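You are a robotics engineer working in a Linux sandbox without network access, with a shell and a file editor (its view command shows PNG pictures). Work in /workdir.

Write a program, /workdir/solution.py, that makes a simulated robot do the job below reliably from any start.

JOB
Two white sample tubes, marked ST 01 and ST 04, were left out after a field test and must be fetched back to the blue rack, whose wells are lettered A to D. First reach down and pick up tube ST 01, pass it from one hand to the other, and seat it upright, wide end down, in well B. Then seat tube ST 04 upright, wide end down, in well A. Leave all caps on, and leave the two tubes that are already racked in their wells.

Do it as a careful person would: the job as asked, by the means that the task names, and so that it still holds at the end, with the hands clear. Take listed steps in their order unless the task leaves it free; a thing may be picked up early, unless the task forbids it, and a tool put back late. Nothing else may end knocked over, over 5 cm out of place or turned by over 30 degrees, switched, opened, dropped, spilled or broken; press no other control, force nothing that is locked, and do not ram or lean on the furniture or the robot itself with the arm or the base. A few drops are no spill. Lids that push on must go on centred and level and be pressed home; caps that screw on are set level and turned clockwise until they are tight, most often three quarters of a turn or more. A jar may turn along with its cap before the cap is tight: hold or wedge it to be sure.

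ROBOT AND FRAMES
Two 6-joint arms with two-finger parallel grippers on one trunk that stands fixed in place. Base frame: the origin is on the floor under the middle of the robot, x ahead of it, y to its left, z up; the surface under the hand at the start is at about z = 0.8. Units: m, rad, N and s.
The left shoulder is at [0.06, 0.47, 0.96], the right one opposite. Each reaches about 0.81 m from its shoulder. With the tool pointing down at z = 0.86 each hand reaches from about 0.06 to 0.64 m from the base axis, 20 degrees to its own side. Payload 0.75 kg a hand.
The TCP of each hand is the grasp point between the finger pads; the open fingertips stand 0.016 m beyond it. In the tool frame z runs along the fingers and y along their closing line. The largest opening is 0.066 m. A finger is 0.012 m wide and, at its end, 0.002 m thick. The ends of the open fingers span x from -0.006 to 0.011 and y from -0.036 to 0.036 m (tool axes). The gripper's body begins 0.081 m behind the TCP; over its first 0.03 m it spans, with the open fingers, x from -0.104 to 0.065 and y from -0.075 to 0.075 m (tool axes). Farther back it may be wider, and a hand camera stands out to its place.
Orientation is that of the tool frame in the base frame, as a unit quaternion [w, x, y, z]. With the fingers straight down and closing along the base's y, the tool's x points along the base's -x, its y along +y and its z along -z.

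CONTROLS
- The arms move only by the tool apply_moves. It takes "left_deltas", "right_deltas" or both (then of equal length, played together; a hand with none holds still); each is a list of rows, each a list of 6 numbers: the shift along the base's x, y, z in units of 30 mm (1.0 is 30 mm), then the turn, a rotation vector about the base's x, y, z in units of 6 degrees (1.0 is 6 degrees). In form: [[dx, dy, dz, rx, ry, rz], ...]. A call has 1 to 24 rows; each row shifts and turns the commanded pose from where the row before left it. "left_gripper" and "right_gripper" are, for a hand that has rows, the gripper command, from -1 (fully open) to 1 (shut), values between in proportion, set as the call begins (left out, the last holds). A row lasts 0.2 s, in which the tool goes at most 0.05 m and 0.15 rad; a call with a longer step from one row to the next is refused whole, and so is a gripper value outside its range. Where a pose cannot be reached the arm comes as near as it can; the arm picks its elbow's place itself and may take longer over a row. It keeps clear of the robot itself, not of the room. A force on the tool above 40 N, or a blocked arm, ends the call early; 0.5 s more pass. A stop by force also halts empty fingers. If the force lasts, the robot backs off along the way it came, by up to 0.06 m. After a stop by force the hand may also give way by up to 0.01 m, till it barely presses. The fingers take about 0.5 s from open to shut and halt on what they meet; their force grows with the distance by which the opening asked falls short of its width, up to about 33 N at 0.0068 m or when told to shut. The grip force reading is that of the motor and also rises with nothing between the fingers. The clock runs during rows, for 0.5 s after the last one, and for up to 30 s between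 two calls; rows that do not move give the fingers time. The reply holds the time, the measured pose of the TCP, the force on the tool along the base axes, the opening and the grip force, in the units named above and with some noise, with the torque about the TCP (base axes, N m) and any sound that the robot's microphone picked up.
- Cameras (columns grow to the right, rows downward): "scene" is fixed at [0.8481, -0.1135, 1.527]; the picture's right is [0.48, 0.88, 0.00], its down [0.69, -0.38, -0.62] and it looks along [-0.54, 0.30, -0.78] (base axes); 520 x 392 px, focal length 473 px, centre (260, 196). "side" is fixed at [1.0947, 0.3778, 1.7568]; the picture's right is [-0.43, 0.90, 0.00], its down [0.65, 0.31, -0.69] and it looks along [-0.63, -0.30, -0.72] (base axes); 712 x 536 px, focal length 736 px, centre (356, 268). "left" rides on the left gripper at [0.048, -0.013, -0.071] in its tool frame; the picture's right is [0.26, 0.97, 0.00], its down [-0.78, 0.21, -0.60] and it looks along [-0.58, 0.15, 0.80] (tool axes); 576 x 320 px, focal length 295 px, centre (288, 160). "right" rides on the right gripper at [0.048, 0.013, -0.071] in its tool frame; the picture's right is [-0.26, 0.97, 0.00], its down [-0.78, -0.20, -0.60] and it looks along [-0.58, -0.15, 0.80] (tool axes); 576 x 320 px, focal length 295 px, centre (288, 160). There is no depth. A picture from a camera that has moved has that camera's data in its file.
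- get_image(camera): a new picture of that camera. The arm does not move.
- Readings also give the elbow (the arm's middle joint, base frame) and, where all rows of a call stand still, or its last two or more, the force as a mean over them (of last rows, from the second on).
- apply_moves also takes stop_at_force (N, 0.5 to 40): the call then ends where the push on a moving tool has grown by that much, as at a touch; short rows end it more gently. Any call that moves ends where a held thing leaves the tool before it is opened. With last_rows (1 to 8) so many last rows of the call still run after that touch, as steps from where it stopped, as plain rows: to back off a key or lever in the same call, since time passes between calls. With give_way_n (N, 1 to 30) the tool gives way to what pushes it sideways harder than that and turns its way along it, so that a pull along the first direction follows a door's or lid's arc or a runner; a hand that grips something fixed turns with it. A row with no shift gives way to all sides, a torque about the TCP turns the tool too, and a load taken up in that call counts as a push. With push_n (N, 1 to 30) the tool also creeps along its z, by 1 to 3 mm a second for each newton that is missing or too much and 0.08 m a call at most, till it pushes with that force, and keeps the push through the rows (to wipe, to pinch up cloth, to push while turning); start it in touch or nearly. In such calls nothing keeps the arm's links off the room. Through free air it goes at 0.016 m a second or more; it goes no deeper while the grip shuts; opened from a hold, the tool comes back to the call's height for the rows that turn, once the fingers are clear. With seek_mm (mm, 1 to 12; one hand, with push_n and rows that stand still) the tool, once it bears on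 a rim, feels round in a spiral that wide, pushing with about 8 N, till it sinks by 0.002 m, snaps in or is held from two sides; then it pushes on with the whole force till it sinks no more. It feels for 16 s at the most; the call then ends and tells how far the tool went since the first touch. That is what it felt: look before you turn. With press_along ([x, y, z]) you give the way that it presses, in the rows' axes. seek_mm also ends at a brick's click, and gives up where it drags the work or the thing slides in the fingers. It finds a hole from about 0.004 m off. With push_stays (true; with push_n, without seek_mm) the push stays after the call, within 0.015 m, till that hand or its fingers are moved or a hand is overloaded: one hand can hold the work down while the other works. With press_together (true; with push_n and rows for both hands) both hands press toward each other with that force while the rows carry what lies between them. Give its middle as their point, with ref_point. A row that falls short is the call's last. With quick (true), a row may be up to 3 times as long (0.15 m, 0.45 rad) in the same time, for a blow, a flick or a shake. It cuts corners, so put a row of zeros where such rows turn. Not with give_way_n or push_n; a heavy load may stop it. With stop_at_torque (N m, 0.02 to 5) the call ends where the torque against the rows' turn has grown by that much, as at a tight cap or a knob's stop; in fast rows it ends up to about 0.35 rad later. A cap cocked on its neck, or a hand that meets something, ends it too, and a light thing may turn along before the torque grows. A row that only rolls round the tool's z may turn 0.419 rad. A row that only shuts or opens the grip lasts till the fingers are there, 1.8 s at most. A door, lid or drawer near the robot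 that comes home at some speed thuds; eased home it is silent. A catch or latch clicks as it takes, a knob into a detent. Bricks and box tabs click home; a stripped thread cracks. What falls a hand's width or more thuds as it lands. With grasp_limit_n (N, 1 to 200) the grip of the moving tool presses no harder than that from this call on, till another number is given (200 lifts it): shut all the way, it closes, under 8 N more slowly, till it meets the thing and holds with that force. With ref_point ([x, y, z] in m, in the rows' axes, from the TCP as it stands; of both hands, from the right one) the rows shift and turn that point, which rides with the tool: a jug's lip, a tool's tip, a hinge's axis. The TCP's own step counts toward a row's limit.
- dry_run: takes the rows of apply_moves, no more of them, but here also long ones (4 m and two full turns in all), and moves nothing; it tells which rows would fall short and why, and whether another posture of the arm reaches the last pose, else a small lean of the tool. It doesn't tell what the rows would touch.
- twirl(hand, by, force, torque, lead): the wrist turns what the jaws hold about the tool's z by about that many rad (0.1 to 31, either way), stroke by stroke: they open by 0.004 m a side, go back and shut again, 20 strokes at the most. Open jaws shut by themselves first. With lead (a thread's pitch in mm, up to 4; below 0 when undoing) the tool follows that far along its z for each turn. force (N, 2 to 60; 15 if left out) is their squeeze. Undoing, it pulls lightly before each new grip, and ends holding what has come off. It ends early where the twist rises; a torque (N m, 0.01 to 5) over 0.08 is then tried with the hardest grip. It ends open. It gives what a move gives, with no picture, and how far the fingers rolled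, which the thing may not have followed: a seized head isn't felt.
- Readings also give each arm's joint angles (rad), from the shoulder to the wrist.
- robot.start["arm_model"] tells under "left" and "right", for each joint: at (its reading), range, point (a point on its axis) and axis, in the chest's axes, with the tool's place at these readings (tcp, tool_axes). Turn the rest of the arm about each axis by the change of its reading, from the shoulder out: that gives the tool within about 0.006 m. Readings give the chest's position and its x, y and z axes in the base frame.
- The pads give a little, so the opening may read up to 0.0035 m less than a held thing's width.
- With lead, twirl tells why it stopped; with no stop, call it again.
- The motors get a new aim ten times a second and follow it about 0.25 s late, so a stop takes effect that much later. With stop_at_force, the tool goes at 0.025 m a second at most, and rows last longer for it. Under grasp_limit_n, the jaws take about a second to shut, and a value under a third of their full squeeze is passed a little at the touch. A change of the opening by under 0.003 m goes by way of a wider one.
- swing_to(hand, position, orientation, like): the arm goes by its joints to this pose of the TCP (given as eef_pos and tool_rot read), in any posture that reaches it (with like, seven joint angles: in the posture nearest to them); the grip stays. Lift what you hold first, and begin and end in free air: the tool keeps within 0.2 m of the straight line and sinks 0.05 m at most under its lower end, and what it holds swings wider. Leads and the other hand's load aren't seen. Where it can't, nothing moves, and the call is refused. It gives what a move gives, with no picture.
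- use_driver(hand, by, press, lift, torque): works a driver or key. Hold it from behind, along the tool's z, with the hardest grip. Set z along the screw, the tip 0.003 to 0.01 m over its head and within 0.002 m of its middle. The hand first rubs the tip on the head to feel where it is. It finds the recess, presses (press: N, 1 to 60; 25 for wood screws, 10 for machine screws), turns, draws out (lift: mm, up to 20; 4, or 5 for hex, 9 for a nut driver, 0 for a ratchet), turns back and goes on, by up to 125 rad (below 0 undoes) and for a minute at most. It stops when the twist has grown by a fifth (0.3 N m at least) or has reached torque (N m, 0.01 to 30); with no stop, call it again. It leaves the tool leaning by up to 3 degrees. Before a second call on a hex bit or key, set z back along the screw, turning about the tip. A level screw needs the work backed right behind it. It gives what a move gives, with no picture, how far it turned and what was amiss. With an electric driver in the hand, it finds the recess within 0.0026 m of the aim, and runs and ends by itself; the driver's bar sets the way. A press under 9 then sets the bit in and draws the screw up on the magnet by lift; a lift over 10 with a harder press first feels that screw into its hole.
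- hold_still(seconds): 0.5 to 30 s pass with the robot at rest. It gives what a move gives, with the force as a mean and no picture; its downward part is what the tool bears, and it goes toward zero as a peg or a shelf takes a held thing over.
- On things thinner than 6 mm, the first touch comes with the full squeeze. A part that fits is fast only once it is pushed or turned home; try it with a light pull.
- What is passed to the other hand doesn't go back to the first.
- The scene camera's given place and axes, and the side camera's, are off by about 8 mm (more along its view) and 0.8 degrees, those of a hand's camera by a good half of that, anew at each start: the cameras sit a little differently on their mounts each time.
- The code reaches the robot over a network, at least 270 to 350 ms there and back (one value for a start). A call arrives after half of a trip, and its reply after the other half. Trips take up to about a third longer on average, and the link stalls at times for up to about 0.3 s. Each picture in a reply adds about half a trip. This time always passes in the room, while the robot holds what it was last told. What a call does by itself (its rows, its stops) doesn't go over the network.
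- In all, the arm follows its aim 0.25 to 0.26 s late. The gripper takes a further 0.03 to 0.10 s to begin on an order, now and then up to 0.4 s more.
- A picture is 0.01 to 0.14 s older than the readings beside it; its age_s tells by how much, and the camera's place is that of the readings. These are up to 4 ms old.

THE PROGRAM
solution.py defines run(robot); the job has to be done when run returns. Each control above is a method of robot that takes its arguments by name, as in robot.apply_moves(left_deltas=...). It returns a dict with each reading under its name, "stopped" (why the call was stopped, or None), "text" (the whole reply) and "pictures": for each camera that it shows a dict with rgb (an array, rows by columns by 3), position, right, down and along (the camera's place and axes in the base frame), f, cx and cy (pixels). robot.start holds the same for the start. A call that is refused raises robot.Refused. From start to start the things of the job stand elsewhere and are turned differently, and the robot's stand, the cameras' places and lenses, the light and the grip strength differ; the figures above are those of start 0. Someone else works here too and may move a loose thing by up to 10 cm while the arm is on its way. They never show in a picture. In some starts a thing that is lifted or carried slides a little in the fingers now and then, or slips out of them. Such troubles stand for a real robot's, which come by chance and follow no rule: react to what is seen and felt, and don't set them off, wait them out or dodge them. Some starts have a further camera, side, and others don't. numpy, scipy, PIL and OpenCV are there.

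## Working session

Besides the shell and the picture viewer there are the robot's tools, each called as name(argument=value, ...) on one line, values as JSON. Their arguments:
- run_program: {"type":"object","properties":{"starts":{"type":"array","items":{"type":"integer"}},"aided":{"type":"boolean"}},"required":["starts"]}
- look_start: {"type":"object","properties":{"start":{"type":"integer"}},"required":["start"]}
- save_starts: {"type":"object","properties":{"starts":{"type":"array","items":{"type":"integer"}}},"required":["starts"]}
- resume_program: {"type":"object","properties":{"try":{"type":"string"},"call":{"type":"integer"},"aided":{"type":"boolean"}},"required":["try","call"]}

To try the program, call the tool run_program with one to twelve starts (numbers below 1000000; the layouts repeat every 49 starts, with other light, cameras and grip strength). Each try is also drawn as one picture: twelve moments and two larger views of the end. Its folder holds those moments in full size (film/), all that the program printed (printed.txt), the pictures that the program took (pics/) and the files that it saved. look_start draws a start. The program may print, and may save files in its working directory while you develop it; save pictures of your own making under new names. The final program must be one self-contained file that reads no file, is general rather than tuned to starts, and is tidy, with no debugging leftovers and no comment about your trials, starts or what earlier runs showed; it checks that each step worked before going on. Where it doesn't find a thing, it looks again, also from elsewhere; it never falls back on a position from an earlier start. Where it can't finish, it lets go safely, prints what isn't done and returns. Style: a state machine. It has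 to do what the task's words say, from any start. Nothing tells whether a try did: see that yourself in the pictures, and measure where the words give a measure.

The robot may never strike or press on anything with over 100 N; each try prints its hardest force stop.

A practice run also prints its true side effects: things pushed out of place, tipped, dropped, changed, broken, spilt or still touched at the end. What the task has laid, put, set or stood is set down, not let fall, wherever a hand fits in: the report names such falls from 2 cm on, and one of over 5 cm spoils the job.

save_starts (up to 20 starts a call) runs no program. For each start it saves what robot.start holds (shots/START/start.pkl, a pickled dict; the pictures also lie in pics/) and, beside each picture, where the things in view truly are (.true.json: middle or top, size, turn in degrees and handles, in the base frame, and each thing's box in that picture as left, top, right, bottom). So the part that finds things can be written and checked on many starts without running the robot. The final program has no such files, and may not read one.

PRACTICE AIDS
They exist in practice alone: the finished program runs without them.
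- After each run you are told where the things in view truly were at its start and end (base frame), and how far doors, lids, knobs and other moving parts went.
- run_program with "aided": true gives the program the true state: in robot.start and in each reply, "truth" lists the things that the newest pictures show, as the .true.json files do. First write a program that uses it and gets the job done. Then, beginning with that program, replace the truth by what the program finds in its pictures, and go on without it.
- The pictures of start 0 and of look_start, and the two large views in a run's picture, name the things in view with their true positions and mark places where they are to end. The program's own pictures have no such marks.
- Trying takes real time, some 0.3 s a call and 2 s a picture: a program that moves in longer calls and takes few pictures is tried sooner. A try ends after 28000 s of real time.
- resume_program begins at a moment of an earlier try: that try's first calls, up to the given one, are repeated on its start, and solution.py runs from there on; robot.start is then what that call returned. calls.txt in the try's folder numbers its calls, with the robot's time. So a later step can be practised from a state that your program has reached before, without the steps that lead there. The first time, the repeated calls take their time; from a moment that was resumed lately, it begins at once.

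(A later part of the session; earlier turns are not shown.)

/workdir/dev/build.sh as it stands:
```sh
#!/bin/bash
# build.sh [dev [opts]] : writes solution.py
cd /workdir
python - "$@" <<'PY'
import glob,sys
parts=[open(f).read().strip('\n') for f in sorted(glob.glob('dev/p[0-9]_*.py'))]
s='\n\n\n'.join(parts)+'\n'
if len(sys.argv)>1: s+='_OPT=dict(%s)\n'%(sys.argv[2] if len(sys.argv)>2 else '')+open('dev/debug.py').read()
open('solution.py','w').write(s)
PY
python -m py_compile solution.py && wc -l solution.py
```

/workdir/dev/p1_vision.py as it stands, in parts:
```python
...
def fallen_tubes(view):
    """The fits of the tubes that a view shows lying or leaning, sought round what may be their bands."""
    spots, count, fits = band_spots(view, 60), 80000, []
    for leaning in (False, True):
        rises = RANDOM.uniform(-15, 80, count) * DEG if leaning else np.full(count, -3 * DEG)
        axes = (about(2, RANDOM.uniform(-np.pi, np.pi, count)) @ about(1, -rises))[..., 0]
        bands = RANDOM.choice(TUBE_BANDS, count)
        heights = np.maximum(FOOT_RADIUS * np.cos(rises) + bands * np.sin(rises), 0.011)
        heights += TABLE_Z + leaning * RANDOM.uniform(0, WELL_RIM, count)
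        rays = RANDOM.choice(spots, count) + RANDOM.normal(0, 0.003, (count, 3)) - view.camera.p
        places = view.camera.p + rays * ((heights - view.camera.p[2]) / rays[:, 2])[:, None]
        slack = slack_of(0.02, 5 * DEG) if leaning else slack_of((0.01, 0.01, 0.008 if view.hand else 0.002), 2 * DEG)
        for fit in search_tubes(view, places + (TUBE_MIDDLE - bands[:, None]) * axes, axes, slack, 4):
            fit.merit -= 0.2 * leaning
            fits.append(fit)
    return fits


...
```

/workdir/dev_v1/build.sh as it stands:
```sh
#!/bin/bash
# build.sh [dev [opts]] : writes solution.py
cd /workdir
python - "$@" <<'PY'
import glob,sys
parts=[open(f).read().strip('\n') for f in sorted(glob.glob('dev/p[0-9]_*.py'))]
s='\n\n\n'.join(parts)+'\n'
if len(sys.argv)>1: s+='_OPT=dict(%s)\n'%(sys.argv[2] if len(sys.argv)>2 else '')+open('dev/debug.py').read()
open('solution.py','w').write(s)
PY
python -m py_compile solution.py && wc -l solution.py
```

```bash
cd /workdir/dev; sed -i 's/RANDOM.choice(spots, count) + RANDOM.normal(0, 0.003/RANDOM.choice(spots, count) + RANDOM.normal(0, 0.004/' p1_vision.py; cat fake.py; (timeout 560 python fake.py 'range(0,49,2)' > f0.txt 2>&1 &); timeout 560 python fake.py 'range(1,49,2)' > f1.txt 2>&1; sleep 15; cat f0.txt f1.txt | cut -c1-200
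```

```text
# kinematic stand-in: no pictures, perfect perception; checks planning
import os; os.environ['OMP_NUM_THREADS']='1'; os.environ['OPENBLAS_NUM_THREADS']='1'
from lib import *
class Fake:
    class Refused(Exception): pass
    def __init__(s,n):
        s.start=start(n); s.arm={h:Arm(h,s.start) for h in('left','right')}; s.q={h:np.delete(s.start[h+'_joint angles'],2) for h in s.arm}; s.w={h:.066 for h in s.arm}; s.rows=0; s.maxdq=0
    def swing_to(s,hand,position,orientation,like):
        s.q[hand]=np.delete(like,2); s.rows+=8; return s.apply_moves()
    def apply_moves(s,**kw):
        r={'stopped':None,'text':''}
        for h,a in s.arm.items():
            if h+'_gripper' in kw: s.w[h]=max(.014,(1-kw[h+'_gripper'])*.033)
            t=a.tool_at(s.q[h])
            for row in kw.get(h+'_deltas',[]):
                st=np.array(row)*np.repeat([.03,6*DEG],3); assert length(st[:3])<.05 and length(st[3:])<.15,st
                t=t.nudged(st,t.p); q=a.solve(Pose(t.p[None],t.R),s.q[h])[0]; s.rows+=1
                if not np.isfinite(q).all(): q=a.refine(s.q[h],t,UP)
                s.maxdq=max(s.maxdq,np.abs(q-s.q[h]).max()); s.q[h]=q
            t=a.tool_at(s.q[h]); x,y,z,w=Rotation.from_matrix(t.R).as_quat()
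            r.update({h+'_eef_pos':t.p,h+'_tool_rot':[w,x,y,z],h+'_joint angles':np.insert(s.q[h],2,0),h+'_width':s.w[h]})
        return r
class FV:
    camera=Pose()
    def look(s,p): return None,np.ones(len(p),bool)
def lying(x,y,yaw): return tube_pose(np.array([x,y,TABLE_Z+.014]),np.array([np.cos(yaw),np.sin(yaw),-.052]))
def trial(n,change=None,fail=()):
    Hand.shoulder_lead=lambda *a:0
    Hand.touch_down=lambda h: h.glide(h.tool.shifted((TABLE_Z-h.held.p[2])*UP))
    f=Fake(n); j=Job(f); w=j.world; w.rack,loose=truth(n); fail=list(fail)
    for t,(p,_),nm in zip(w.tubes,loose,ORDERS): t.resting=Pose(p); t.name=nm; t.lost=False
    note=change(w) if change else ''
    for t,l in zip(w.racked,'CD'): t.resting=well_pose(w.rack,l); t.lost=False
    out=[]; cnt=[0]; w.unsure=False
    def watch(): cnt[0]+=1
    w.survey=lambda:None; w.watch=watch; w.hand_view=w.glance=lambda h:FV(); w.check_grip=lambda t:None
    def sight(v,t,s,_):
        if s==.003 and fail and fail[0]=='grasp'+'H'*bool(t.holder): fail.pop(0); raise Setback('test')
        return True
    def meas(t,o,s,_):
        if fail and fail[0]=='in' and t.holder and t.pose.p[2]<.83: fail.pop(0); raise Setback('test')
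        return t.pose
    w.tie_to_rack=lambda *a:99; near=[9,9]; up=Hand.update; ap=f.apply_moves
    def ap2(**kw):
        q0=dict(f.q); r=ap(**kw); f.minel=min(f.minel,*(q[2]/DEG for q in f.q.values()))
        for h in w.hands:
            if h.name+'_deltas' in kw:
                for t in w.resting(j.tube):
                    k=int(bool(w.well_holding(t.pose))); near[k]=min(near[k],h.clearance(np.linspace(q0[h.name],f.q[h.name],6),placed(t.pose,TUBE_SPHERES)).min())
        return r
    f.apply_moves=ap2; f.minel=180
    w.sight=sight; w.measure_at_rack=meas
    g=j.grasp
    def grasp():
        r=g(); h=j.hand; s=squared(h.load.inverse()); out.append('%s h%.0f p%.0f q3 %.0f q4 %.0f c%.0f z%.2f'%(h.name[0],s.p[2]*1000,np.arcsin(-s.R[2,2])/DEG,*(h.joints[3:5]/DEG),1000*h.gaps(h.joints[None],w.obstacles(h,j.tube),None,False).min(),h.tool.p[2])); return r
    j.grasp=grasp; rl=j.release
    def release():
        h=j.tube.holder; o=h.other; e=(o.tool@o.mount).p-j.well.p
        out.append('S q3 %.0f q4 %.0f c%.0f st%.2f obs az%.0f el%.0f d%.2f'%(*(h.joints[3:5]/DEG),1000*h.gaps(h.joints[None],w.things(),.04,False).min(),h.stretch(h.tool),np.arctan2(e[1],e[0])/DEG,np.arcsin(unit(e)[2])/DEG,length(e))); return rl()
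    j.release=release
    import io; buf=io.StringIO(); T=time.time()
    with contextlib.redirect_stdout(buf): j.run()
    L=buf.getvalue().strip().split('\n'); L=[l for l in dict.fromkeys(L) if not l.startswith('Both') and not l.endswith('test')]
    print(n,note,'el%.0f'%f.minel,'%.0fs rows %d w%d dq %.2f fs%d near %.0f %.0f'%(time.time()-T,f.rows,cnt[0],f.maxdq,j.fresh_starts,near[0]*1000,near[1]*1000),' | '.join(out),L or '',flush=True)
if __name__=='__main__':
    for n in eval(sys.argv[1]): trial(n)
0  el57 9s rows 641 w25 dq 0.11 fs0 near 39 20 l h157 p22 q3 -5 q4 -23 c121 z0.96 | r h91 p22 q3 -82 q4 -42 c22 z0.98 | S q3 -83 q4 56 c23 st0.51 obs az101 el37 d0.40 | l h127 p22 q3 6 q4 -25 c98 z0.9
2  el57 9s rows 625 w39 dq 0.11 fs0 near 43 19 l h157 p15 q3 -29 q4 -30 c67 z0.96 | r h91 p22 q3 76 q4 66 c23 z0.96 | S q3 -87 q4 52 c22 st0.50 obs az96 el35 d0.37 | l h127 p22 q3 2 q4 -22 c96 z0.93 |
4  el56 9s rows 620 w26 dq 0.11 fs0 near 62 20 l h157 p22 q3 -3 q4 -23 c99 z0.96 | r h91 p22 q3 -10 q4 -23 c22 z0.95 | S q3 -77 q4 65 c23 st0.53 obs az105 el41 d0.37 | l h127 p22 q3 44 q4 109 c98 z0.9
6  el58 9s rows 733 w27 dq 0.10 fs0 near 34 18 l h157 p22 q3 7 q4 -22 c128 z0.96 | r h91 p15 q3 -92 q4 -65 c28 z0.98 | S q3 80 q4 -48 c21 st0.51 obs az111 el32 d0.35 | l h128 p8 q3 3 q4 -47 c73 z0.93 
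8  el55 10s rows 637 w21 dq 0.11 fs0 near 54 20 l h157 p15 q3 -23 q4 -23 c63 z0.96 | r h90 p29 q3 67 q4 67 c18 z0.96 | S q3 -69 q4 63 c23 st0.54 obs az112 el45 d0.39 | l h126 p29 q3 3 q4 -18 c111 z0.9
10  el56 9s rows 680 w29 dq 0.11 fs0 near 44 21 l h157 p22 q3 1 q4 -24 c120 z0.96 | r h90 p29 q3 61 q4 85 c17 z1.05 | S q3 -66 q4 70 c25 st0.53 obs az95 el37 d0.37 | l h128 p8 q3 -48 q4 -61 c66 z0.93 
12  el57 9s rows 650 w29 dq 0.11 fs0 near 61 20 l h157 p22 q3 2 q4 -10 c79 z0.96 | r h91 p22 q3 2 q4 -15 c23 z0.95 | S q3 -77 q4 65 c23 st0.53 obs az107 el42 d0.44 | l h127 p22 q3 -4 q4 -28 c98 z0.93 
14  el57 9s rows 729 w30 dq 0.10 fs0 near 32 15 l h157 p15 q3 -5 q4 -24 c115 z0.96 | r h91 p22 q3 -100 q4 -66 c23 z0.95 | S q3 84 q4 -44 c18 st0.48 obs az103 el35 d0.37 | l h127 p22 q3 1 q4 -23 c98 z0
16  el57 9s rows 715 w29 dq 0.11 fs0 near 33 12 l h99 p22 q3 -1 q4 -27 c70 z0.90 | r h158 p8 q3 -69 q4 -54 c18 z1.01 | S q3 60 q4 -46 c15 st0.45 obs az113 el41 d0.37 | l h127 p22 q3 5 q4 -21 c95 z0.93
18  el56 9s rows 666 w32 dq 0.11 fs0 near 57 19 l h157 p22 q3 4 q4 -17 c98 z0.96 | r h91 p22 q3 -89 q4 -46 c22 z0.96 | S q3 -80 q4 56 c22 st0.54 obs az107 el42 d0.34 | l h126 p36 q3 42 q4 101 c111 z0.
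20  el57 9s rows 676 w31 dq 0.10 fs0 near 41 19 l h157 p22 q3 2 q4 -18 c57 z0.96 | r h91 p22 q3 -92 q4 -53 c22 z0.94 | S q3 -87 q4 52 c22 st0.50 obs az96 el36 d0.40 | l h127 p22 q3 -6 q4 -24 c98 z0.93
22  el54 9s rows 674 w30 dq 0.11 fs0 near 51 20 l h158 p8 q3 -38 q4 -43 c51 z0.96 | r h90 p29 q3 71 q4 66 c19 z0.96 | S q3 -69 q4 63 c23 st0.54 obs az91 el37 d0.42 | l h127 p22 q3 -2 q4 -28 c98 z0.93 
24  el55 9s rows 684 w29 dq 0.10 fs0 near 38 19 l h156 p29 q3 -1 q4 -14 c141 z0.96 | r h91 p22 q3 70 q4 80 c22 z0.96 | S q3 -80 q4 56 c22 st0.54 obs az111 el41 d0.33 | l h126 p29 q3 2 q4 -21 c77 z0.93
26  el59 9s rows 682 w32 dq 0.11 fs0 near 45 20 l h157 p22 q3 7 q4 -25 c128 z0.96 | r h91 p22 q3 70 q4 80 c22 z0.96 | S q3 -77 q4 65 c23 st0.53 obs az95 el36 d0.37 | l h126 p29 q3 1 q4 -18 c102 z0.93 
28  el58 9s rows 684 w31 dq 0.11 fs0 near 50 16 l h157 p15 q3 -16 q4 -19 c89 z0.96 | r h91 p15 q3 -95 q4 -69 c28 z0.97 | S q3 84 q4 -46 c19 st0.54 obs az97 el40 d0.37 | l h127 p22 q3 -1 q4 -32 c98 z0.
30  el56 8s rows 685 w29 dq 0.10 fs0 near 44 20 l h157 p15 q3 2 q4 -20 c89 z0.96 | r h91 p22 q3 76 q4 71 c23 z0.99 | S q3 -81 q4 53 c23 st0.54 obs az111 el39 d0.40 | l h128 p8 q3 -1 q4 -50 c73 z0.93 |
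32  el57 9s rows 704 w27 dq 0.10 fs0 near 43 20 l h157 p22 q3 5 q4 -19 c128 z0.96 | r h91 p22 q3 -97 q4 -62 c22 z0.95 | S q3 -80 q4 60 c23 st0.52 obs az99 el33 d0.39 | l h127 p22 q3 -5 q4 -27 c98 z0.9
34  el58 8s rows 691 w21 dq 0.11 fs0 near 62 20 l h157 p22 q3 1 q4 -23 c128 z0.96 | r h91 p22 q3 74 q4 73 c22 z0.95 | S q3 -81 q4 53 c23 st0.54 obs az108 el41 d0.46 | l h128 p8 q3 2 q4 -51 c73 z0.93 |
36  el60 8s rows 600 w23 dq 0.10 fs0 near 52 20 l h157 p22 q3 -1 q4 -19 c126 z0.96 | r h91 p22 q3 -10 q4 -18 c23 z0.97 | S q3 -77 q4 65 c23 st0.53 obs az108 el45 d0.42 | l h126 p29 q3 8 q4 -18 c111 z0
38  el47 9s rows 728 w26 dq 0.10 fs0 near 62 18 l h157 p22 q3 -7 q4 -24 c92 z0.96 | r h92 p8 q3 10 q4 -20 c33 z1.01 | S q3 79 q4 -54 c21 st0.55 obs az84 el33 d0.37 | l h127 p22 q3 -0 q4 -31 c98 z0.93 
40  el58 8s rows 696 w27 dq 0.10 fs0 near 67 20 l h157 p22 q3 -1 q4 -22 c119 z0.96 | r h91 p22 q3 -98 q4 -62 c22 z0.96 | S q3 -81 q4 53 c23 st0.54 obs az101 el32 d0.42 | l h128 p8 q3 -2 q4 -51 c73 z0.
42  el50 9s rows 716 w30 dq 0.09 fs0 near 60 18 l h157 p22 q3 0 q4 -23 c91 z0.96 | r h92 p8 q3 -89 q4 -74 c33 z1.00 | S q3 79 q4 -54 c21 st0.55 obs az114 el40 d0.37 | l h127 p22 q3 53 q4 105 c98 z0.93
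44  el50 9s rows 640 w17 dq 0.11 fs0 near 62 19 l h156 p29 q3 0 q4 -13 c135 z0.96 | r h91 p22 q3 3 q4 -15 c22 z0.98 | S q3 -80 q4 56 c22 st0.54 obs az109 el35 d0.35 | l h126 p29 q3 -45 q4 105 c70 z0.9
46  el55 8s rows 703 w29 dq 0.10 fs0 near 41 20 l h157 p22 q3 -9 q4 -16 c110 z0.96 | r h91 p22 q3 76 q4 69 c22 z0.96 | S q3 -81 q4 53 c23 st0.54 obs az116 el39 d0.38 | l h128 p8 q3 -49 q4 -62 c73 z0.9
48  el54 9s rows 710 w27 dq 0.10 fs0 near 61 20 l h157 p22 q3 -7 q4 -19 c128 z0.96 | r h91 p22 q3 69 q4 81 c22 z0.98 | S q3 -77 q4 65 c23 st0.53 obs az108 el41 d0.36 | l h127 p22 q3 -55 q4 103 c76 z0.
1  el59 9s rows 618 w22 dq 0.10 fs0 near 47 20 l h157 p22 q3 -7 q4 -14 c98 z0.96 | r h91 p22 q3 72 q4 77 c22 z1.05 | S q3 -83 q4 56 c23 st0.51 obs az99 el35 d0.35 | l h126 p29 q3 2 q4 -19 c85 z0.93 | 
3  el52 9s rows 673 w23 dq 0.10 fs0 near 46 20 l h157 p22 q3 -1 q4 -13 c123 z0.96 | r h91 p22 q3 75 q4 73 c22 z1.02 | S q3 -77 q4 65 c23 st0.53 obs az105 el35 d0.38 | l h126 p29 q3 1 q4 -20 c72 z0.93 
5  el58 9s rows 679 w23 dq 0.10 fs0 near 67 20 l h157 p15 q3 -6 q4 -26 c68 z0.96 | r h91 p22 q3 73 q4 68 c23 z0.97 | S q3 -81 q4 53 c23 st0.54 obs az115 el42 d0.47 | l h128 p8 q3 -1 q4 -51 c73 z0.93 |
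7  el57 9s rows 648 w33 dq 0.11 fs0 near 40 19 l h157 p15 q3 -6 q4 -24 c98 z0.96 | r h91 p22 q3 -97 q4 -62 c23 z0.95 | S q3 -87 q4 52 c22 st0.50 obs az104 el32 d0.39 | l h127 p22 q3 6 q4 -24 c98 z0.93
9  el50 9s rows 661 w25 dq 0.11 fs0 near 52 20 l h157 p15 q3 -57 q4 -40 c54 z0.96 | r h90 p29 q3 72 q4 63 c18 z0.97 | S q3 -69 q4 62 c23 st0.54 obs az96 el36 d0.43 | l h126 p29 q3 6 q4 -19 c107 z0.93 
11  el59 9s rows 687 w26 dq 0.11 fs0 near 51 21 l h157 p22 q3 4 q4 -25 c128 z0.96 | r h91 p22 q3 -85 q4 -42 c22 z0.99 | S q3 -76 q4 69 c24 st0.52 obs az91 el34 d0.34 | l h128 p8 q3 -66 q4 -68 c52 z0.9
13  el57 9s rows 652 w25 dq 0.11 fs0 near 32 14 l h157 p15 q3 6 q4 -24 c115 z0.96 | r h91 p15 q3 22 q4 7 c29 z1.10 | S q3 68 q4 -46 c17 st0.46 obs az112 el42 d0.34 | l h127 p22 q3 3 q4 -26 c74 z0.93 |
15  el60 9s rows 597 w28 dq 0.11 fs0 near 37 20 l h157 p15 q3 -6 q4 -23 c115 z0.96 | r h91 p22 q3 -3 q4 -17 c23 z0.97 | S q3 -83 q4 56 c23 st0.51 obs az108 el35 d0.35 | l h126 p29 q3 -4 q4 -19 c69 z0.
17  el57 9s rows 735 w31 dq 0.11 fs0 near 41 15 l h157 p22 q3 -7 q4 -22 c101 z0.96 | r h91 p22 q3 72 q4 77 c22 z1.02 | S q3 84 q4 -44 c18 st0.48 obs az112 el32 d0.38 | l h127 p22 q3 -5 q4 -27 c83 z0.9
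19  el43 8s rows 746 w35 dq 0.10 fs0 near 51 21 l h157 p22 q3 3 q4 -23 c84 z0.96 | r h91 p22 q3 73 q4 75 c22 z1.00 | S q3 -72 q4 77 c25 st0.54 obs az96 el35 d0.39 | l h128 p8 q3 -53 q4 -63 c73 z0.93 |
21  el55 9s rows 739 w37 dq 0.11 fs0 near 53 19 l h157 p22 q3 -10 q4 -18 c54 z0.96 | r h91 p22 q3 -99 q4 -62 c22 z0.95 | S q3 -80 q4 56 c22 st0.54 obs az87 el37 d0.33 | l h126 p29 q3 -7 q4 -18 c111 z0
23  el56 9s rows 611 w23 dq 0.10 fs0 near 56 19 l h156 p29 q3 -2 q4 -14 c85 z0.96 | r h91 p22 q3 -1 q4 -15 c22 z0.99 | S q3 -80 q4 56 c22 st0.54 obs az96 el36 d0.35 | l h126 p36 q3 35 q4 106 c111 z0.9
25  el55 8s rows 693 w30 dq 0.11 fs0 near 50 20 l h157 p22 q3 -10 q4 -20 c50 z0.96 | r h91 p22 q3 -5 q4 -20 c23 z0.96 | S q3 -81 q4 53 c23 st0.54 obs az118 el43 d0.38 | l h128 p8 q3 42 q4 -58 c73 z0.9
27  el53 9s rows 698 w31 dq 0.10 fs0 near 59 19 l h157 p22 q3 -4 q4 -20 c128 z0.96 | r h91 p22 q3 77 q4 66 c22 z0.97 | S q3 -80 q4 56 c22 st0.54 obs az97 el41 d0.34 | l h127 p22 q3 68 q4 -47 c97 z0.93
29  el57 8s rows 639 w32 dq 0.11 fs0 near 55 21 l h157 p22 q3 4 q4 -18 c63 z0.96 | r h91 p22 q3 73 q4 73 c22 z0.98 | S q3 -78 q4 62 c23 st0.53 obs az101 el30 d0.42 | l h128 p8 q3 -45 q4 -60 c73 z0.93 
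31  el51 9s rows 577 w23 dq 0.09 fs0 near 60 20 l h156 p29 q3 -3 q4 -13 c126 z0.96 | r h91 p22 q3 -5 q4 -17 c22 z0.99 | S q3 -77 q4 65 c23 st0.53 obs az103 el41 d0.34 | l h127 p22 q3 49 q4 106 c98 z0.
33  el46 9s rows 767 w34 dq 0.09 fs0 near 56 18 l h157 p22 q3 64 q4 94 c115 z0.96 | r h92 p8 q3 -82 q4 -71 c33 z0.95 | S q3 79 q4 -54 c21 st0.55 obs az117 el39 d0.35 | l h127 p22 q3 -49 q4 108 c98 z0.
35  el59 9s rows 622 w28 dq 0.11 fs0 near 46 20 l h157 p22 q3 4 q4 -19 c82 z0.96 | r h91 p22 q3 71 q4 79 c22 z1.03 | S q3 -83 q4 56 c23 st0.51 obs az96 el37 d0.36 | l h126 p29 q3 -5 q4 -19 c77 z0.93 |
37  el58 8s rows 751 w33 dq 0.11 fs0 near 40 18 l h157 p15 q3 4 q4 -23 c115 z0.96 | r h91 p15 q3 -97 q4 -76 c28 z0.95 | S q3 80 q4 -48 c21 st0.51 obs az106 el37 d0.35 | l h127 p15 q3 1 q4 -38 c85 z0.9
39  el57 9s rows 744 w29 dq 0.11 fs0 near 52 20 l h157 p22 q3 6 q4 -17 c124 z0.96 | r h91 p22 q3 77 q4 68 c22 z0.96 | S q3 -77 q4 65 c23 st0.53 obs az92 el37 d0.38 | l h127 p22 q3 -55 q4 103 c86 z0.93
41  el53 9s rows 750 w37 dq 0.11 fs0 near 34 14 l h157 p22 q3 -6 q4 -15 c119 z0.96 | r h91 p15 q3 -76 q4 -50 c28 z0.98 | S q3 77 q4 -47 c17 st0.50 obs az99 el39 d0.35 | l h127 p22 q3 -5 q4 -27 c98 z0.
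43  el55 9s rows 729 w23 dq 0.09 fs0 near 33 15 l h157 p22 q3 -7 q4 -16 c128 z0.96 | r h91 p22 q3 74 q4 71 c22 z1.05 | S q3 84 q4 -44 c18 st0.48 obs az118 el31 d0.36 | l h127 p22 q3 -3 q4 -27 c82 z0.9
45  el53 10s rows 735 w36 dq 0.10 fs0 near 40 19 l h157 p22 q3 69 q4 84 c113 z0.96 | r h91 p22 q3 -101 q4 -66 c22 z0.96 | S q3 -80 q4 56 c22 st0.54 obs az121 el42 d0.35 | l h127 p22 q3 63 q4 -44 c98 z
47  el53 8s rows 738 w29 dq 0.11 fs0 near 75 20 l h157 p22 q3 -2 q4 -17 c93 z0.96 | r h91 p15 q3 -74 q4 -31 c27 z0.96 | S q3 89 q4 -56 c23 st0.53 obs az111 el44 d0.36 | l h128 p8 q3 -49 q4 -61 c65 z0.
```

```bash
cd /workdir/dev; grep -c "fs0" f0.txt f1.txt; grep -h "\['" f0.txt f1.txt | cut -c1-50; timeout 500 python t24.py l 5 24 | awk '{print $1,$2,$3,$4,$5,$6,$7,$8,$9,$10,$11,$12,$13,$14,$15,$16,$17,$18,$19, substr($0,length($0)-70)}' | cut -c1-190; ./build.sh dev "drop=['present','hover4']"
```

```text
f0.txt:25
f1.txt:24
32 fl1 [0.57 0.08] yaw -77 el44 9s rows 435 w11 dq 0.07 fs23 near 68 21 l h157 it: ST 04 is out of reach', 'Not done: ST 04 is not seated in well A.']
47 fl0 [0.4 0.02] yaw -164 el38 16s rows 1069 w40 dq 0.15 fs2 near 29 21 r h127 66 q4 -70 c58 z0.93 | S q3 -74 q4 -41 c32 st0.55 obs az-151 el45 d0.29 
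0 fl0 [0.65 0.16] yaw -96 el55 39s rows 8 w0 dq 0.03 fs23 near 150 150 ['Could not  in well A.', 'Not done: ST 01 has not been passed from hand to hand.']
13 fl0 [0.64 0.29] yaw 124 el52 14s rows 844 w30 dq 0.11 fs1 near 47 21 l h130 q3 3 q4 -26 c74 z0.93 | S q3 78 q4 47 c38 st0.55 obs az-155 el48 d0.28 
5 fl1 [0.36 0.28] yaw -157 el57 9s rows 855 w31 dq 0.11 fs1 near 73 20 l h157 24 q4 -48 c66 z0.93 | S q3 -74 q4 -41 c32 st0.55 obs az-158 el47 d0.29 
27 fl1 [ 0.6 -0.19] yaw 75 el41 11s rows 363 w6 dq 0.11 fs23 near 94 19 l it: ST 04 is out of reach', 'Not done: ST 04 is not seated in well A.']
37 fl0 [0.45 0.04] yaw -107 el58 15s rows 1128 w38 dq 0.10 fs2 near 32 20 l h127 76 q4 -75 c73 z0.93 | S q3 -74 q4 -41 c32 st0.55 obs az-168 el42 d0.31 
25 fl1 [0.38 0.24] yaw 3 el55 9s rows 810 w24 dq 0.09 fs1 near 85 20 l h157  3 q4 -44 c73 z0.93 | S q3 -74 q4 -41 c32 st0.55 obs az-158 el44 d0.32 
14 fl1 [ 0.34 -0.19] yaw 156 el57 9s rows 827 w26 dq 0.10 fs1 near 96 20 l q3 2 q4 -21 c89 z0.93 | S q3 78 q4 47 c38 st0.55 obs az-149 el45 d0.31 
42 fl0 [0.55 0.17] yaw 66 el48 12s rows 854 w33 dq 0.15 fs1 near 32 21 l h130 3 53 q4 105 c98 z0.93 | S q3 79 q4 44 c35 st0.55 obs az-153 el47 d0.29 
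31 fl1 [0.33 0.01] yaw 107 el51 10s rows 832 w30 dq 0.11 fs1 near 50 20 l h156 q3 4 q4 -27 c54 z0.93 | S q3 78 q4 47 c38 st0.55 obs az-152 el47 d0.31 
41 fl0 [0.54 0.14] yaw 159 el36 14s rows 911 w45 dq 0.12 fs1 near 32 21 l h109 3 -5 q4 -27 c98 z0.93 | S q3 76 q4 59 c40 st0.55 obs az-166 el46 d0.28 
33 fl1 [0.54 0.24] yaw -125 el46 10s rows 914 w30 dq 0.10 fs1 near 10 16 l h157 3 -4 q4 -23 c81 z0.93 | S q3 79 q4 44 c35 st0.55 obs az-151 el42 d0.31 
17 fl0 [0.25 0.03] yaw 47 el53 14s rows 957 w39 dq 0.11 fs1 near 39 16 l h128 3 -5 q4 -27 c83 z0.93 | S q3 78 q4 47 c38 st0.55 obs az-163 el46 d0.28 
27 fl0 [0.28 0.27] yaw 118 el53 15s rows 914 w43 dq 0.11 fs1 near 19 21 l h109 3 68 q4 -47 c97 z0.93 | S q3 76 q4 59 c40 st0.55 obs az-140 el48 d0.30 
28 fl0 [ 0.46 -0.06] yaw -3 el44 12s rows 791 w39 dq 0.11 fs1 near 42 12 r 3 -1 q4 -32 c98 z0.93 | S q3 79 q4 44 c35 st0.55 obs az-153 el47 d0.29 
24 fl1 [0.29 0.28] yaw -80 el53 11s rows 812 w27 dq 0.09 fs1 near 108 19 l h156 q3 7 q4 -22 c88 z0.93 | S q3 76 q4 59 c40 st0.55 obs az-157 el46 d0.33 
21 fl0 [ 0.27 -0.2 ] yaw -110 el55 14s rows 745 w24 dq 0.11 fs1 near 45 20  -7 q4 -18 c111 z0.93 | S q3 67 q4 54 c40 st0.54 obs az-158 el48 d0.29 
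31 fl0 [0.62 0.29] yaw -7 el26 12s rows 805 w27 dq 0.09 fs1 near 53 21 l h108 3 49 q4 106 c98 z0.93 | S q3 78 q4 47 c38 st0.55 obs az-158 el50 d0.30 
17 fl0 [0.52 0.27] yaw -59 el57 15s rows 924 w26 dq 0.10 fs1 near 41 15 l h129 3 -5 q4 -27 c83 z0.93 | S q3 78 q4 47 c38 st0.55 obs az-146 el46 d0.32 
2 fl1 [0.41 0.13] yaw 85 el57 12s rows 848 w31 dq 0.11 fs1 near 29 19 l h157 3 -1 q4 -22 c83 z0.93 | S q3 78 q4 47 c38 st0.55 obs az-152 el48 d0.29 
28 fl1 [0.53 0.18] yaw -178 el57 10s rows 860 w30 dq 0.10 fs1 near 24 16 l h157 3 -0 q4 -24 c67 z0.93 | S q3 79 q4 44 c35 st0.55 obs az-145 el45 d0.35 
35 fl0 [ 0.31 -0.08] yaw -107 el52 14s rows 722 w28 dq 0.11 fs1 near 12 21 r 3 -5 q4 -19 c77 z0.93 | S q3 67 q4 37 c36 st0.54 obs az-167 el44 d0.30 
12 fl0 [0.34 0.13] yaw 139 el56 14s rows 803 w35 dq 0.10 fs1 near 20 20 l h130 3 -4 q4 -28 c98 z0.93 | S q3 78 q4 47 c38 st0.55 obs az-159 el44 d0.28 
2179 solution.py
```

run_program(starts=[14,30,41,22], aided=true)

```text
start 14: the program ran to its end; ended at 206 s after 87 calls; force stops 0; side effects: none; picture: runs/027_start14/film.png
truly, at the start (base frame, m): sample tube middle [0.61, 0.195, 0.895], turned -163.0 degrees; rack well B top [0.534, -0.082, 0.808], turned -90.0 degrees; sample tube middle [0.437, 0.048, 0.895], turned 19.0 degrees; rack well A top [0.534, -0.016, 0.808], turned -90.0 degrees; tube cap middle [0.437, 0.048, 0.986], turned 19.0 degrees; tube cap middle [0.534, -0.148, 0.995], turned -80.0 degrees; tube cap middle [0.534, -0.214, 0.995], turned -105.0 degrees; sample tube middle [0.534, -0.148, 0.903], turned -80.0 degrees; sample tube middle [0.534, -0.214, 0.903], turned -105.0 degrees; tube cap middle [0.61, 0.195, 0.986], turned -163.0 degrees; blue tube rack middle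 [0.53, -0.115, 0.819], turned -90.0 degrees; crust crumb middle [0.505, 0.209, 0.804], turned -71.0 degrees; crust crumb middle [0.519, 0.237, 0.804], turned -37.0 degrees; crust crumb middle [0.555, 0.197, 0.803], turned 88.0 degrees; crust crumb middle [0.564, 0.212, 0.803], turned 82.0 degrees; crust crumb middle [0.584, 0.248, 0.804], turned 28.0 degrees
truly, at the end (base frame, m): sample tube middle [0.739, 0.197, 0.816], turned -81.0 degrees; rack well B top [0.534, -0.082, 0.808], turned -90.0 degrees; sample tube middle [0.437, 0.048, 0.895], turned 19.0 degrees; rack well A top [0.534, -0.016, 0.808], turned -90.0 degrees; tube cap middle [0.534, -0.214, 0.995], turned -105.0 degrees; tube cap middle [0.534, -0.148, 0.995], turned -80.0 degrees; sample tube middle [0.534, -0.214, 0.903], turned -105.0 degrees; tube cap middle [0.437, 0.048, 0.986], turned 19.0 degrees; sample tube middle [0.534, -0.148, 0.903], turned -80.0 degrees; crust crumb middle [0.519, 0.237, 0.804], turned -37.0 degrees; grey rock core middle [0.545, -0.551, 0.809], turned -90.0 degrees; crust crumb middle [0.505, 0.209, 0.804], turned -71.0 degrees; brown rock core middle [0.545, -0.591, 0.809], turned -90.0 degrees; white core tray middle [0.545, -0.59, 0.806], turned -90.0 degrees; crust crumb middle [0.584, 0.248, 0.804], turned 28.0 degrees; crust crumb middle [0.564, 0.212, 0.803], turned 82.0 degrees
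truly, parts that move: tester power switch turns from 0 (shut) to 18 (open) degrees: -0 at the start, -0 to -0 on the way, -0 at the end
Could not hold the tube out to the other hand: the tube has left the left hand
Could not choose the next tube and the hand for it: ST 01 is out of reach
Could not choose the next tube and the hand for it: ST 01 is out of reach
Could not choose the next tube and the hand for it: ST 01 is out of reach
Could not choose the next tube and the hand for it: ST 01 is out of reach
Could not choose the next tube and the hand for it: ST 01 is out of reach
Could not choose the next tube and the hand for it: ST 01 is out of reach
Could not choose the next tube and the hand for it: ST 01 is out of reach
Could not choose the next tube and the hand for it: ST 01 is out of reach
Could not choose the next tube and the hand for it: ST 01 is out of reach
Could not choose the next tube and the hand for it: ST 01 is out of reach
Could not choose the next tube and the hand for it: ST 01 is out of reach
Could not choose the next tube and the hand for it: ST 01 is out of reach
Could not choose the next tube and the hand for it: ST 01 is out of reach
Could not choose the next tube and the hand for it: ST 01 is out of reach
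Could not choose the next tube and the hand for it: ST 01 is out of reach
Could not choose the next tube and the hand for it: ST 01 is out of reach
Could not choose the next tube and the hand for it: ST 01 is out of reach
Could not choose the next tube and the hand for it: ST 01 is out of reach
Could not choose the next tube and the hand for it: ST 01 is out of reach
Not done: ST 01 is not seated in well B.
Not done: ST 04 is not seated in well A.
Not done: ST 01 has not been passed from hand to hand.

start 30: the program ran to its end; ended at 437 s after 287 calls; force stops 0; side effects: none; picture: runs/027_start30/film.png
truly, at the start (base frame, m): sample tube middle [0.63, 0.161, 0.895], turned -41.0 degrees; rack well B top [0.584, -0.082, 0.808], turned -90.0 degrees; sample tube middle [0.415, 0.081, 0.895], turned -115.0 degrees; rack well A top [0.584, -0.016, 0.808], turned -90.0 degrees; tube cap middle [0.415, 0.081, 0.986], turned -115.0 degrees; tube cap middle [0.584, -0.148, 0.995], turned -80.0 degrees; tube cap middle [0.584, -0.214, 0.995], turned -105.0 degrees; sample tube middle [0.584, -0.148, 0.903], turned -80.0 degrees; tube cap middle [0.63, 0.161, 0.986], turned -41.0 degrees; sample tube middle [0.584, -0.214, 0.903], turned -105.0 degrees; blue tube rack middle [0.58, -0.115, 0.819], turned -90.0 degrees; crust crumb middle [0.555, 0.209, 0.804], turned -71.0 degrees; crust crumb middle [0.569, 0.237, 0.804], turned -37.0 degrees; crust crumb middle [0.604, 0.321, 0.804], turned 0.0 degrees; crust crumb middle [0.634, 0.248, 0.804], turned 28.0 degrees; crust crumb middle [0.607, 0.365, 0.804], turned -38.0 degrees
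truly, at the end (base frame, m): sample tube middle [0.585, -0.082, 0.903], turned 146.0 degrees; rack well B top [0.584, -0.082, 0.808], turned -90.0 degrees; sample tube middle [0.582, -0.016, 0.903], turned -139.0 degrees; rack well A top [0.584, -0.016, 0.808], turned -90.0 degrees; tube cap middle [0.584, -0.214, 0.995], turned -105.0 degrees; tube cap middle [0.584, -0.148, 0.995], turned -80.0 degrees; sample tube middle [0.584, -0.214, 0.903], turned -105.0 degrees; tube cap middle [0.585, -0.082, 0.995], turned 146.0 degrees; crust crumb middle [0.607, 0.365, 0.804], turned -38.0 degrees; sample tube middle [0.584, -0.148, 0.903], turned -80.0 degrees; crust crumb middle [0.569, 0.237, 0.804], turned -37.0 degrees; grey rock core middle [0.595, -0.551, 0.809], turned -90.0 degrees; brown rock core middle [0.595, -0.591, 0.809], turned -90.0 degrees; white core tray middle [0.595, -0.59, 0.806], turned -90.0 degrees; crust crumb middle [0.634, 0.248, 0.804], turned 28.0 degrees
truly, parts that move: tester power switch turns from 0 (shut) to 18 (open) degrees: -0 at the start, -0 to -0 on the way, -0 at the end
Could not hold the tube out to the other hand: the tube has left the left hand
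Could not bring the tube over its well: the tube has left the left hand
Both tubes are seated in their wells.

start 41: the program ran to its end; ended at 414 s after 286 calls; force stops 0; side effects: none; picture: runs/027_start41/film.png
truly, at the start (base frame, m): sample tube middle [0.607, 0.241, 0.895], turned -85.0 degrees; rack well B top [0.534, -0.032, 0.808], turned -90.0 degrees; sample tube middle [0.421, 0.092, 0.895], turned -86.0 degrees; rack well A top [0.534, 0.034, 0.808], turned -90.0 degrees; tube cap middle [0.421, 0.092, 0.986], turned -86.0 degrees; tube cap middle [0.534, -0.098, 0.995], turned -80.0 degrees; tube cap middle [0.534, -0.164, 0.995], turned -105.0 degrees; sample tube middle [0.534, -0.098, 0.903], turned -80.0 degrees; sample tube middle [0.534, -0.164, 0.903], turned -105.0 degrees; blue tube rack middle [0.53, -0.065, 0.819], turned -90.0 degrees; tube cap middle [0.607, 0.241, 0.986], turned -85.0 degrees; crust crumb middle [0.677, 0.091, 0.803], turned 41.0 degrees; gravel stone middle [0.487, 0.826, 0.805], turned 44.0 degrees
truly, at the end (base frame, m): sample tube middle [0.533, -0.031, 0.903], turned 120.0 degrees; rack well B top [0.534, -0.032, 0.808], turned -90.0 degrees; sample tube middle [0.535, 0.035, 0.903], turned -122.0 degrees; rack well A top [0.534, 0.034, 0.808], turned -90.0 degrees; tube cap middle [0.534, -0.164, 0.995], turned -105.0 degrees; tube cap middle [0.534, -0.098, 0.995], turned -80.0 degrees; sample tube middle [0.534, -0.164, 0.903], turned -105.0 degrees; grey rock core middle [0.545, -0.501, 0.809], turned -90.0 degrees; brown rock core middle [0.545, -0.541, 0.809], turned -90.0 degrees; white core tray middle [0.545, -0.54, 0.806], turned -90.0 degrees; crust crumb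 middle [0.584, 0.298, 0.804], turned 28.0 degrees; tube cap middle [0.535, 0.035, 0.995], turned -122.0 degrees; cream rock core middle [0.545, -0.581, 0.809], turned -90.0 degrees; tube cap middle [0.533, -0.031, 0.995], turned 120.0 degrees; sample tube middle [0.534, -0.098, 0.903], turned -80.0 degrees
truly, parts that move: tester lid turns from 0 (shut) to 100 (open) degrees: -0 at the start, -0 to -0 on the way, -0 at the end; tester power switch turns from 0 (shut) to 18 (open) degrees: -0 at the start, -0 to -0 on the way, -0 at the end
Could not hold the tube out to the other hand: the tube has left the left hand
Could not bring the tube over its well: the tube has left the left hand
Both tubes are seated in their wells.

start 22: the program ran to its end; ended at 521 s after 319 calls; force stops 0; side effects: none; picture: runs/027_start22/film.png
truly, at the start (base frame, m): sample tube middle [0.56, 0.172, 0.895], turned 16.0 degrees; rack well B top [0.534, -0.082, 0.808], turned -90.0 degrees; sample tube middle [0.434, 0.119, 0.895], turned 45.0 degrees; rack well A top [0.534, -0.016, 0.808], turned -90.0 degrees; tube cap middle [0.434, 0.119, 0.986], turned 45.0 degrees; tube cap middle [0.56, 0.172, 0.986], turned 16.0 degrees; tube cap middle [0.534, -0.148, 0.995], turned -80.0 degrees; tube cap middle [0.534, -0.214, 0.995], turned -105.0 degrees; sample tube middle [0.534, -0.148, 0.903], turned -80.0 degrees; crust crumb middle [0.505, 0.209, 0.804], turned -71.0 degrees; sample tube middle [0.534, -0.214, 0.903], turned -105.0 degrees; crust crumb middle [0.519, 0.237, 0.804], turned -37.0 degrees; blue tube rack middle [0.53, -0.115, 0.819], turned -90.0 degrees; crust crumb middle [0.555, 0.197, 0.803], turned 88.0 degrees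; crust crumb middle [0.564, 0.212, 0.803], turned 82.0 degrees; crust crumb middle [0.554, 0.321, 0.804], turned 0.0 degrees
truly, at the end (base frame, m): sample tube middle [0.534, -0.082, 0.903], turned -64.0 degrees; rack well B top [0.534, -0.082, 0.808], turned -90.0 degrees; sample tube middle [0.534, -0.018, 0.903], turned 5.0 degrees; rack well A top [0.534, -0.016, 0.808], turned -90.0 degrees; tube cap middle [0.534, -0.214, 0.995], turned -105.0 degrees; tube cap middle [0.534, -0.148, 0.995], turned -80.0 degrees; sample tube middle [0.534, -0.214, 0.903], turned -105.0 degrees; tube cap middle [0.534, -0.082, 0.995], turned -64.0 degrees; crust crumb middle [0.557, 0.365, 0.804], turned -38.0 degrees; crust crumb middle [0.554, 0.321, 0.804], turned 0.0 degrees; sample tube middle [0.534, -0.148, 0.903], turned -80.0 degrees; crust crumb middle [0.519, 0.237, 0.804], turned -37.0 degrees; crust crumb middle [0.505, 0.209, 0.804], turned -71.0 degrees; grey rock core middle [0.545, -0.551, 0.809], turned -90.0 degrees; crust crumb middle [0.584, 0.248, 0.804], turned 28.0 degrees; brown rock core middle [0.545, -0.591, 0.809], turned -90.0 degrees
truly, parts that move: tester power switch turns from 0 (shut) to 18 (open) degrees: -0 at the start, -0 to -0 on the way, -0 at the end
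Could not hold the tube out to the other hand: the tube has left the left hand
Could not bring the tube over its well: the tube has left the left hand
Both tubes are seated in their wells.
```

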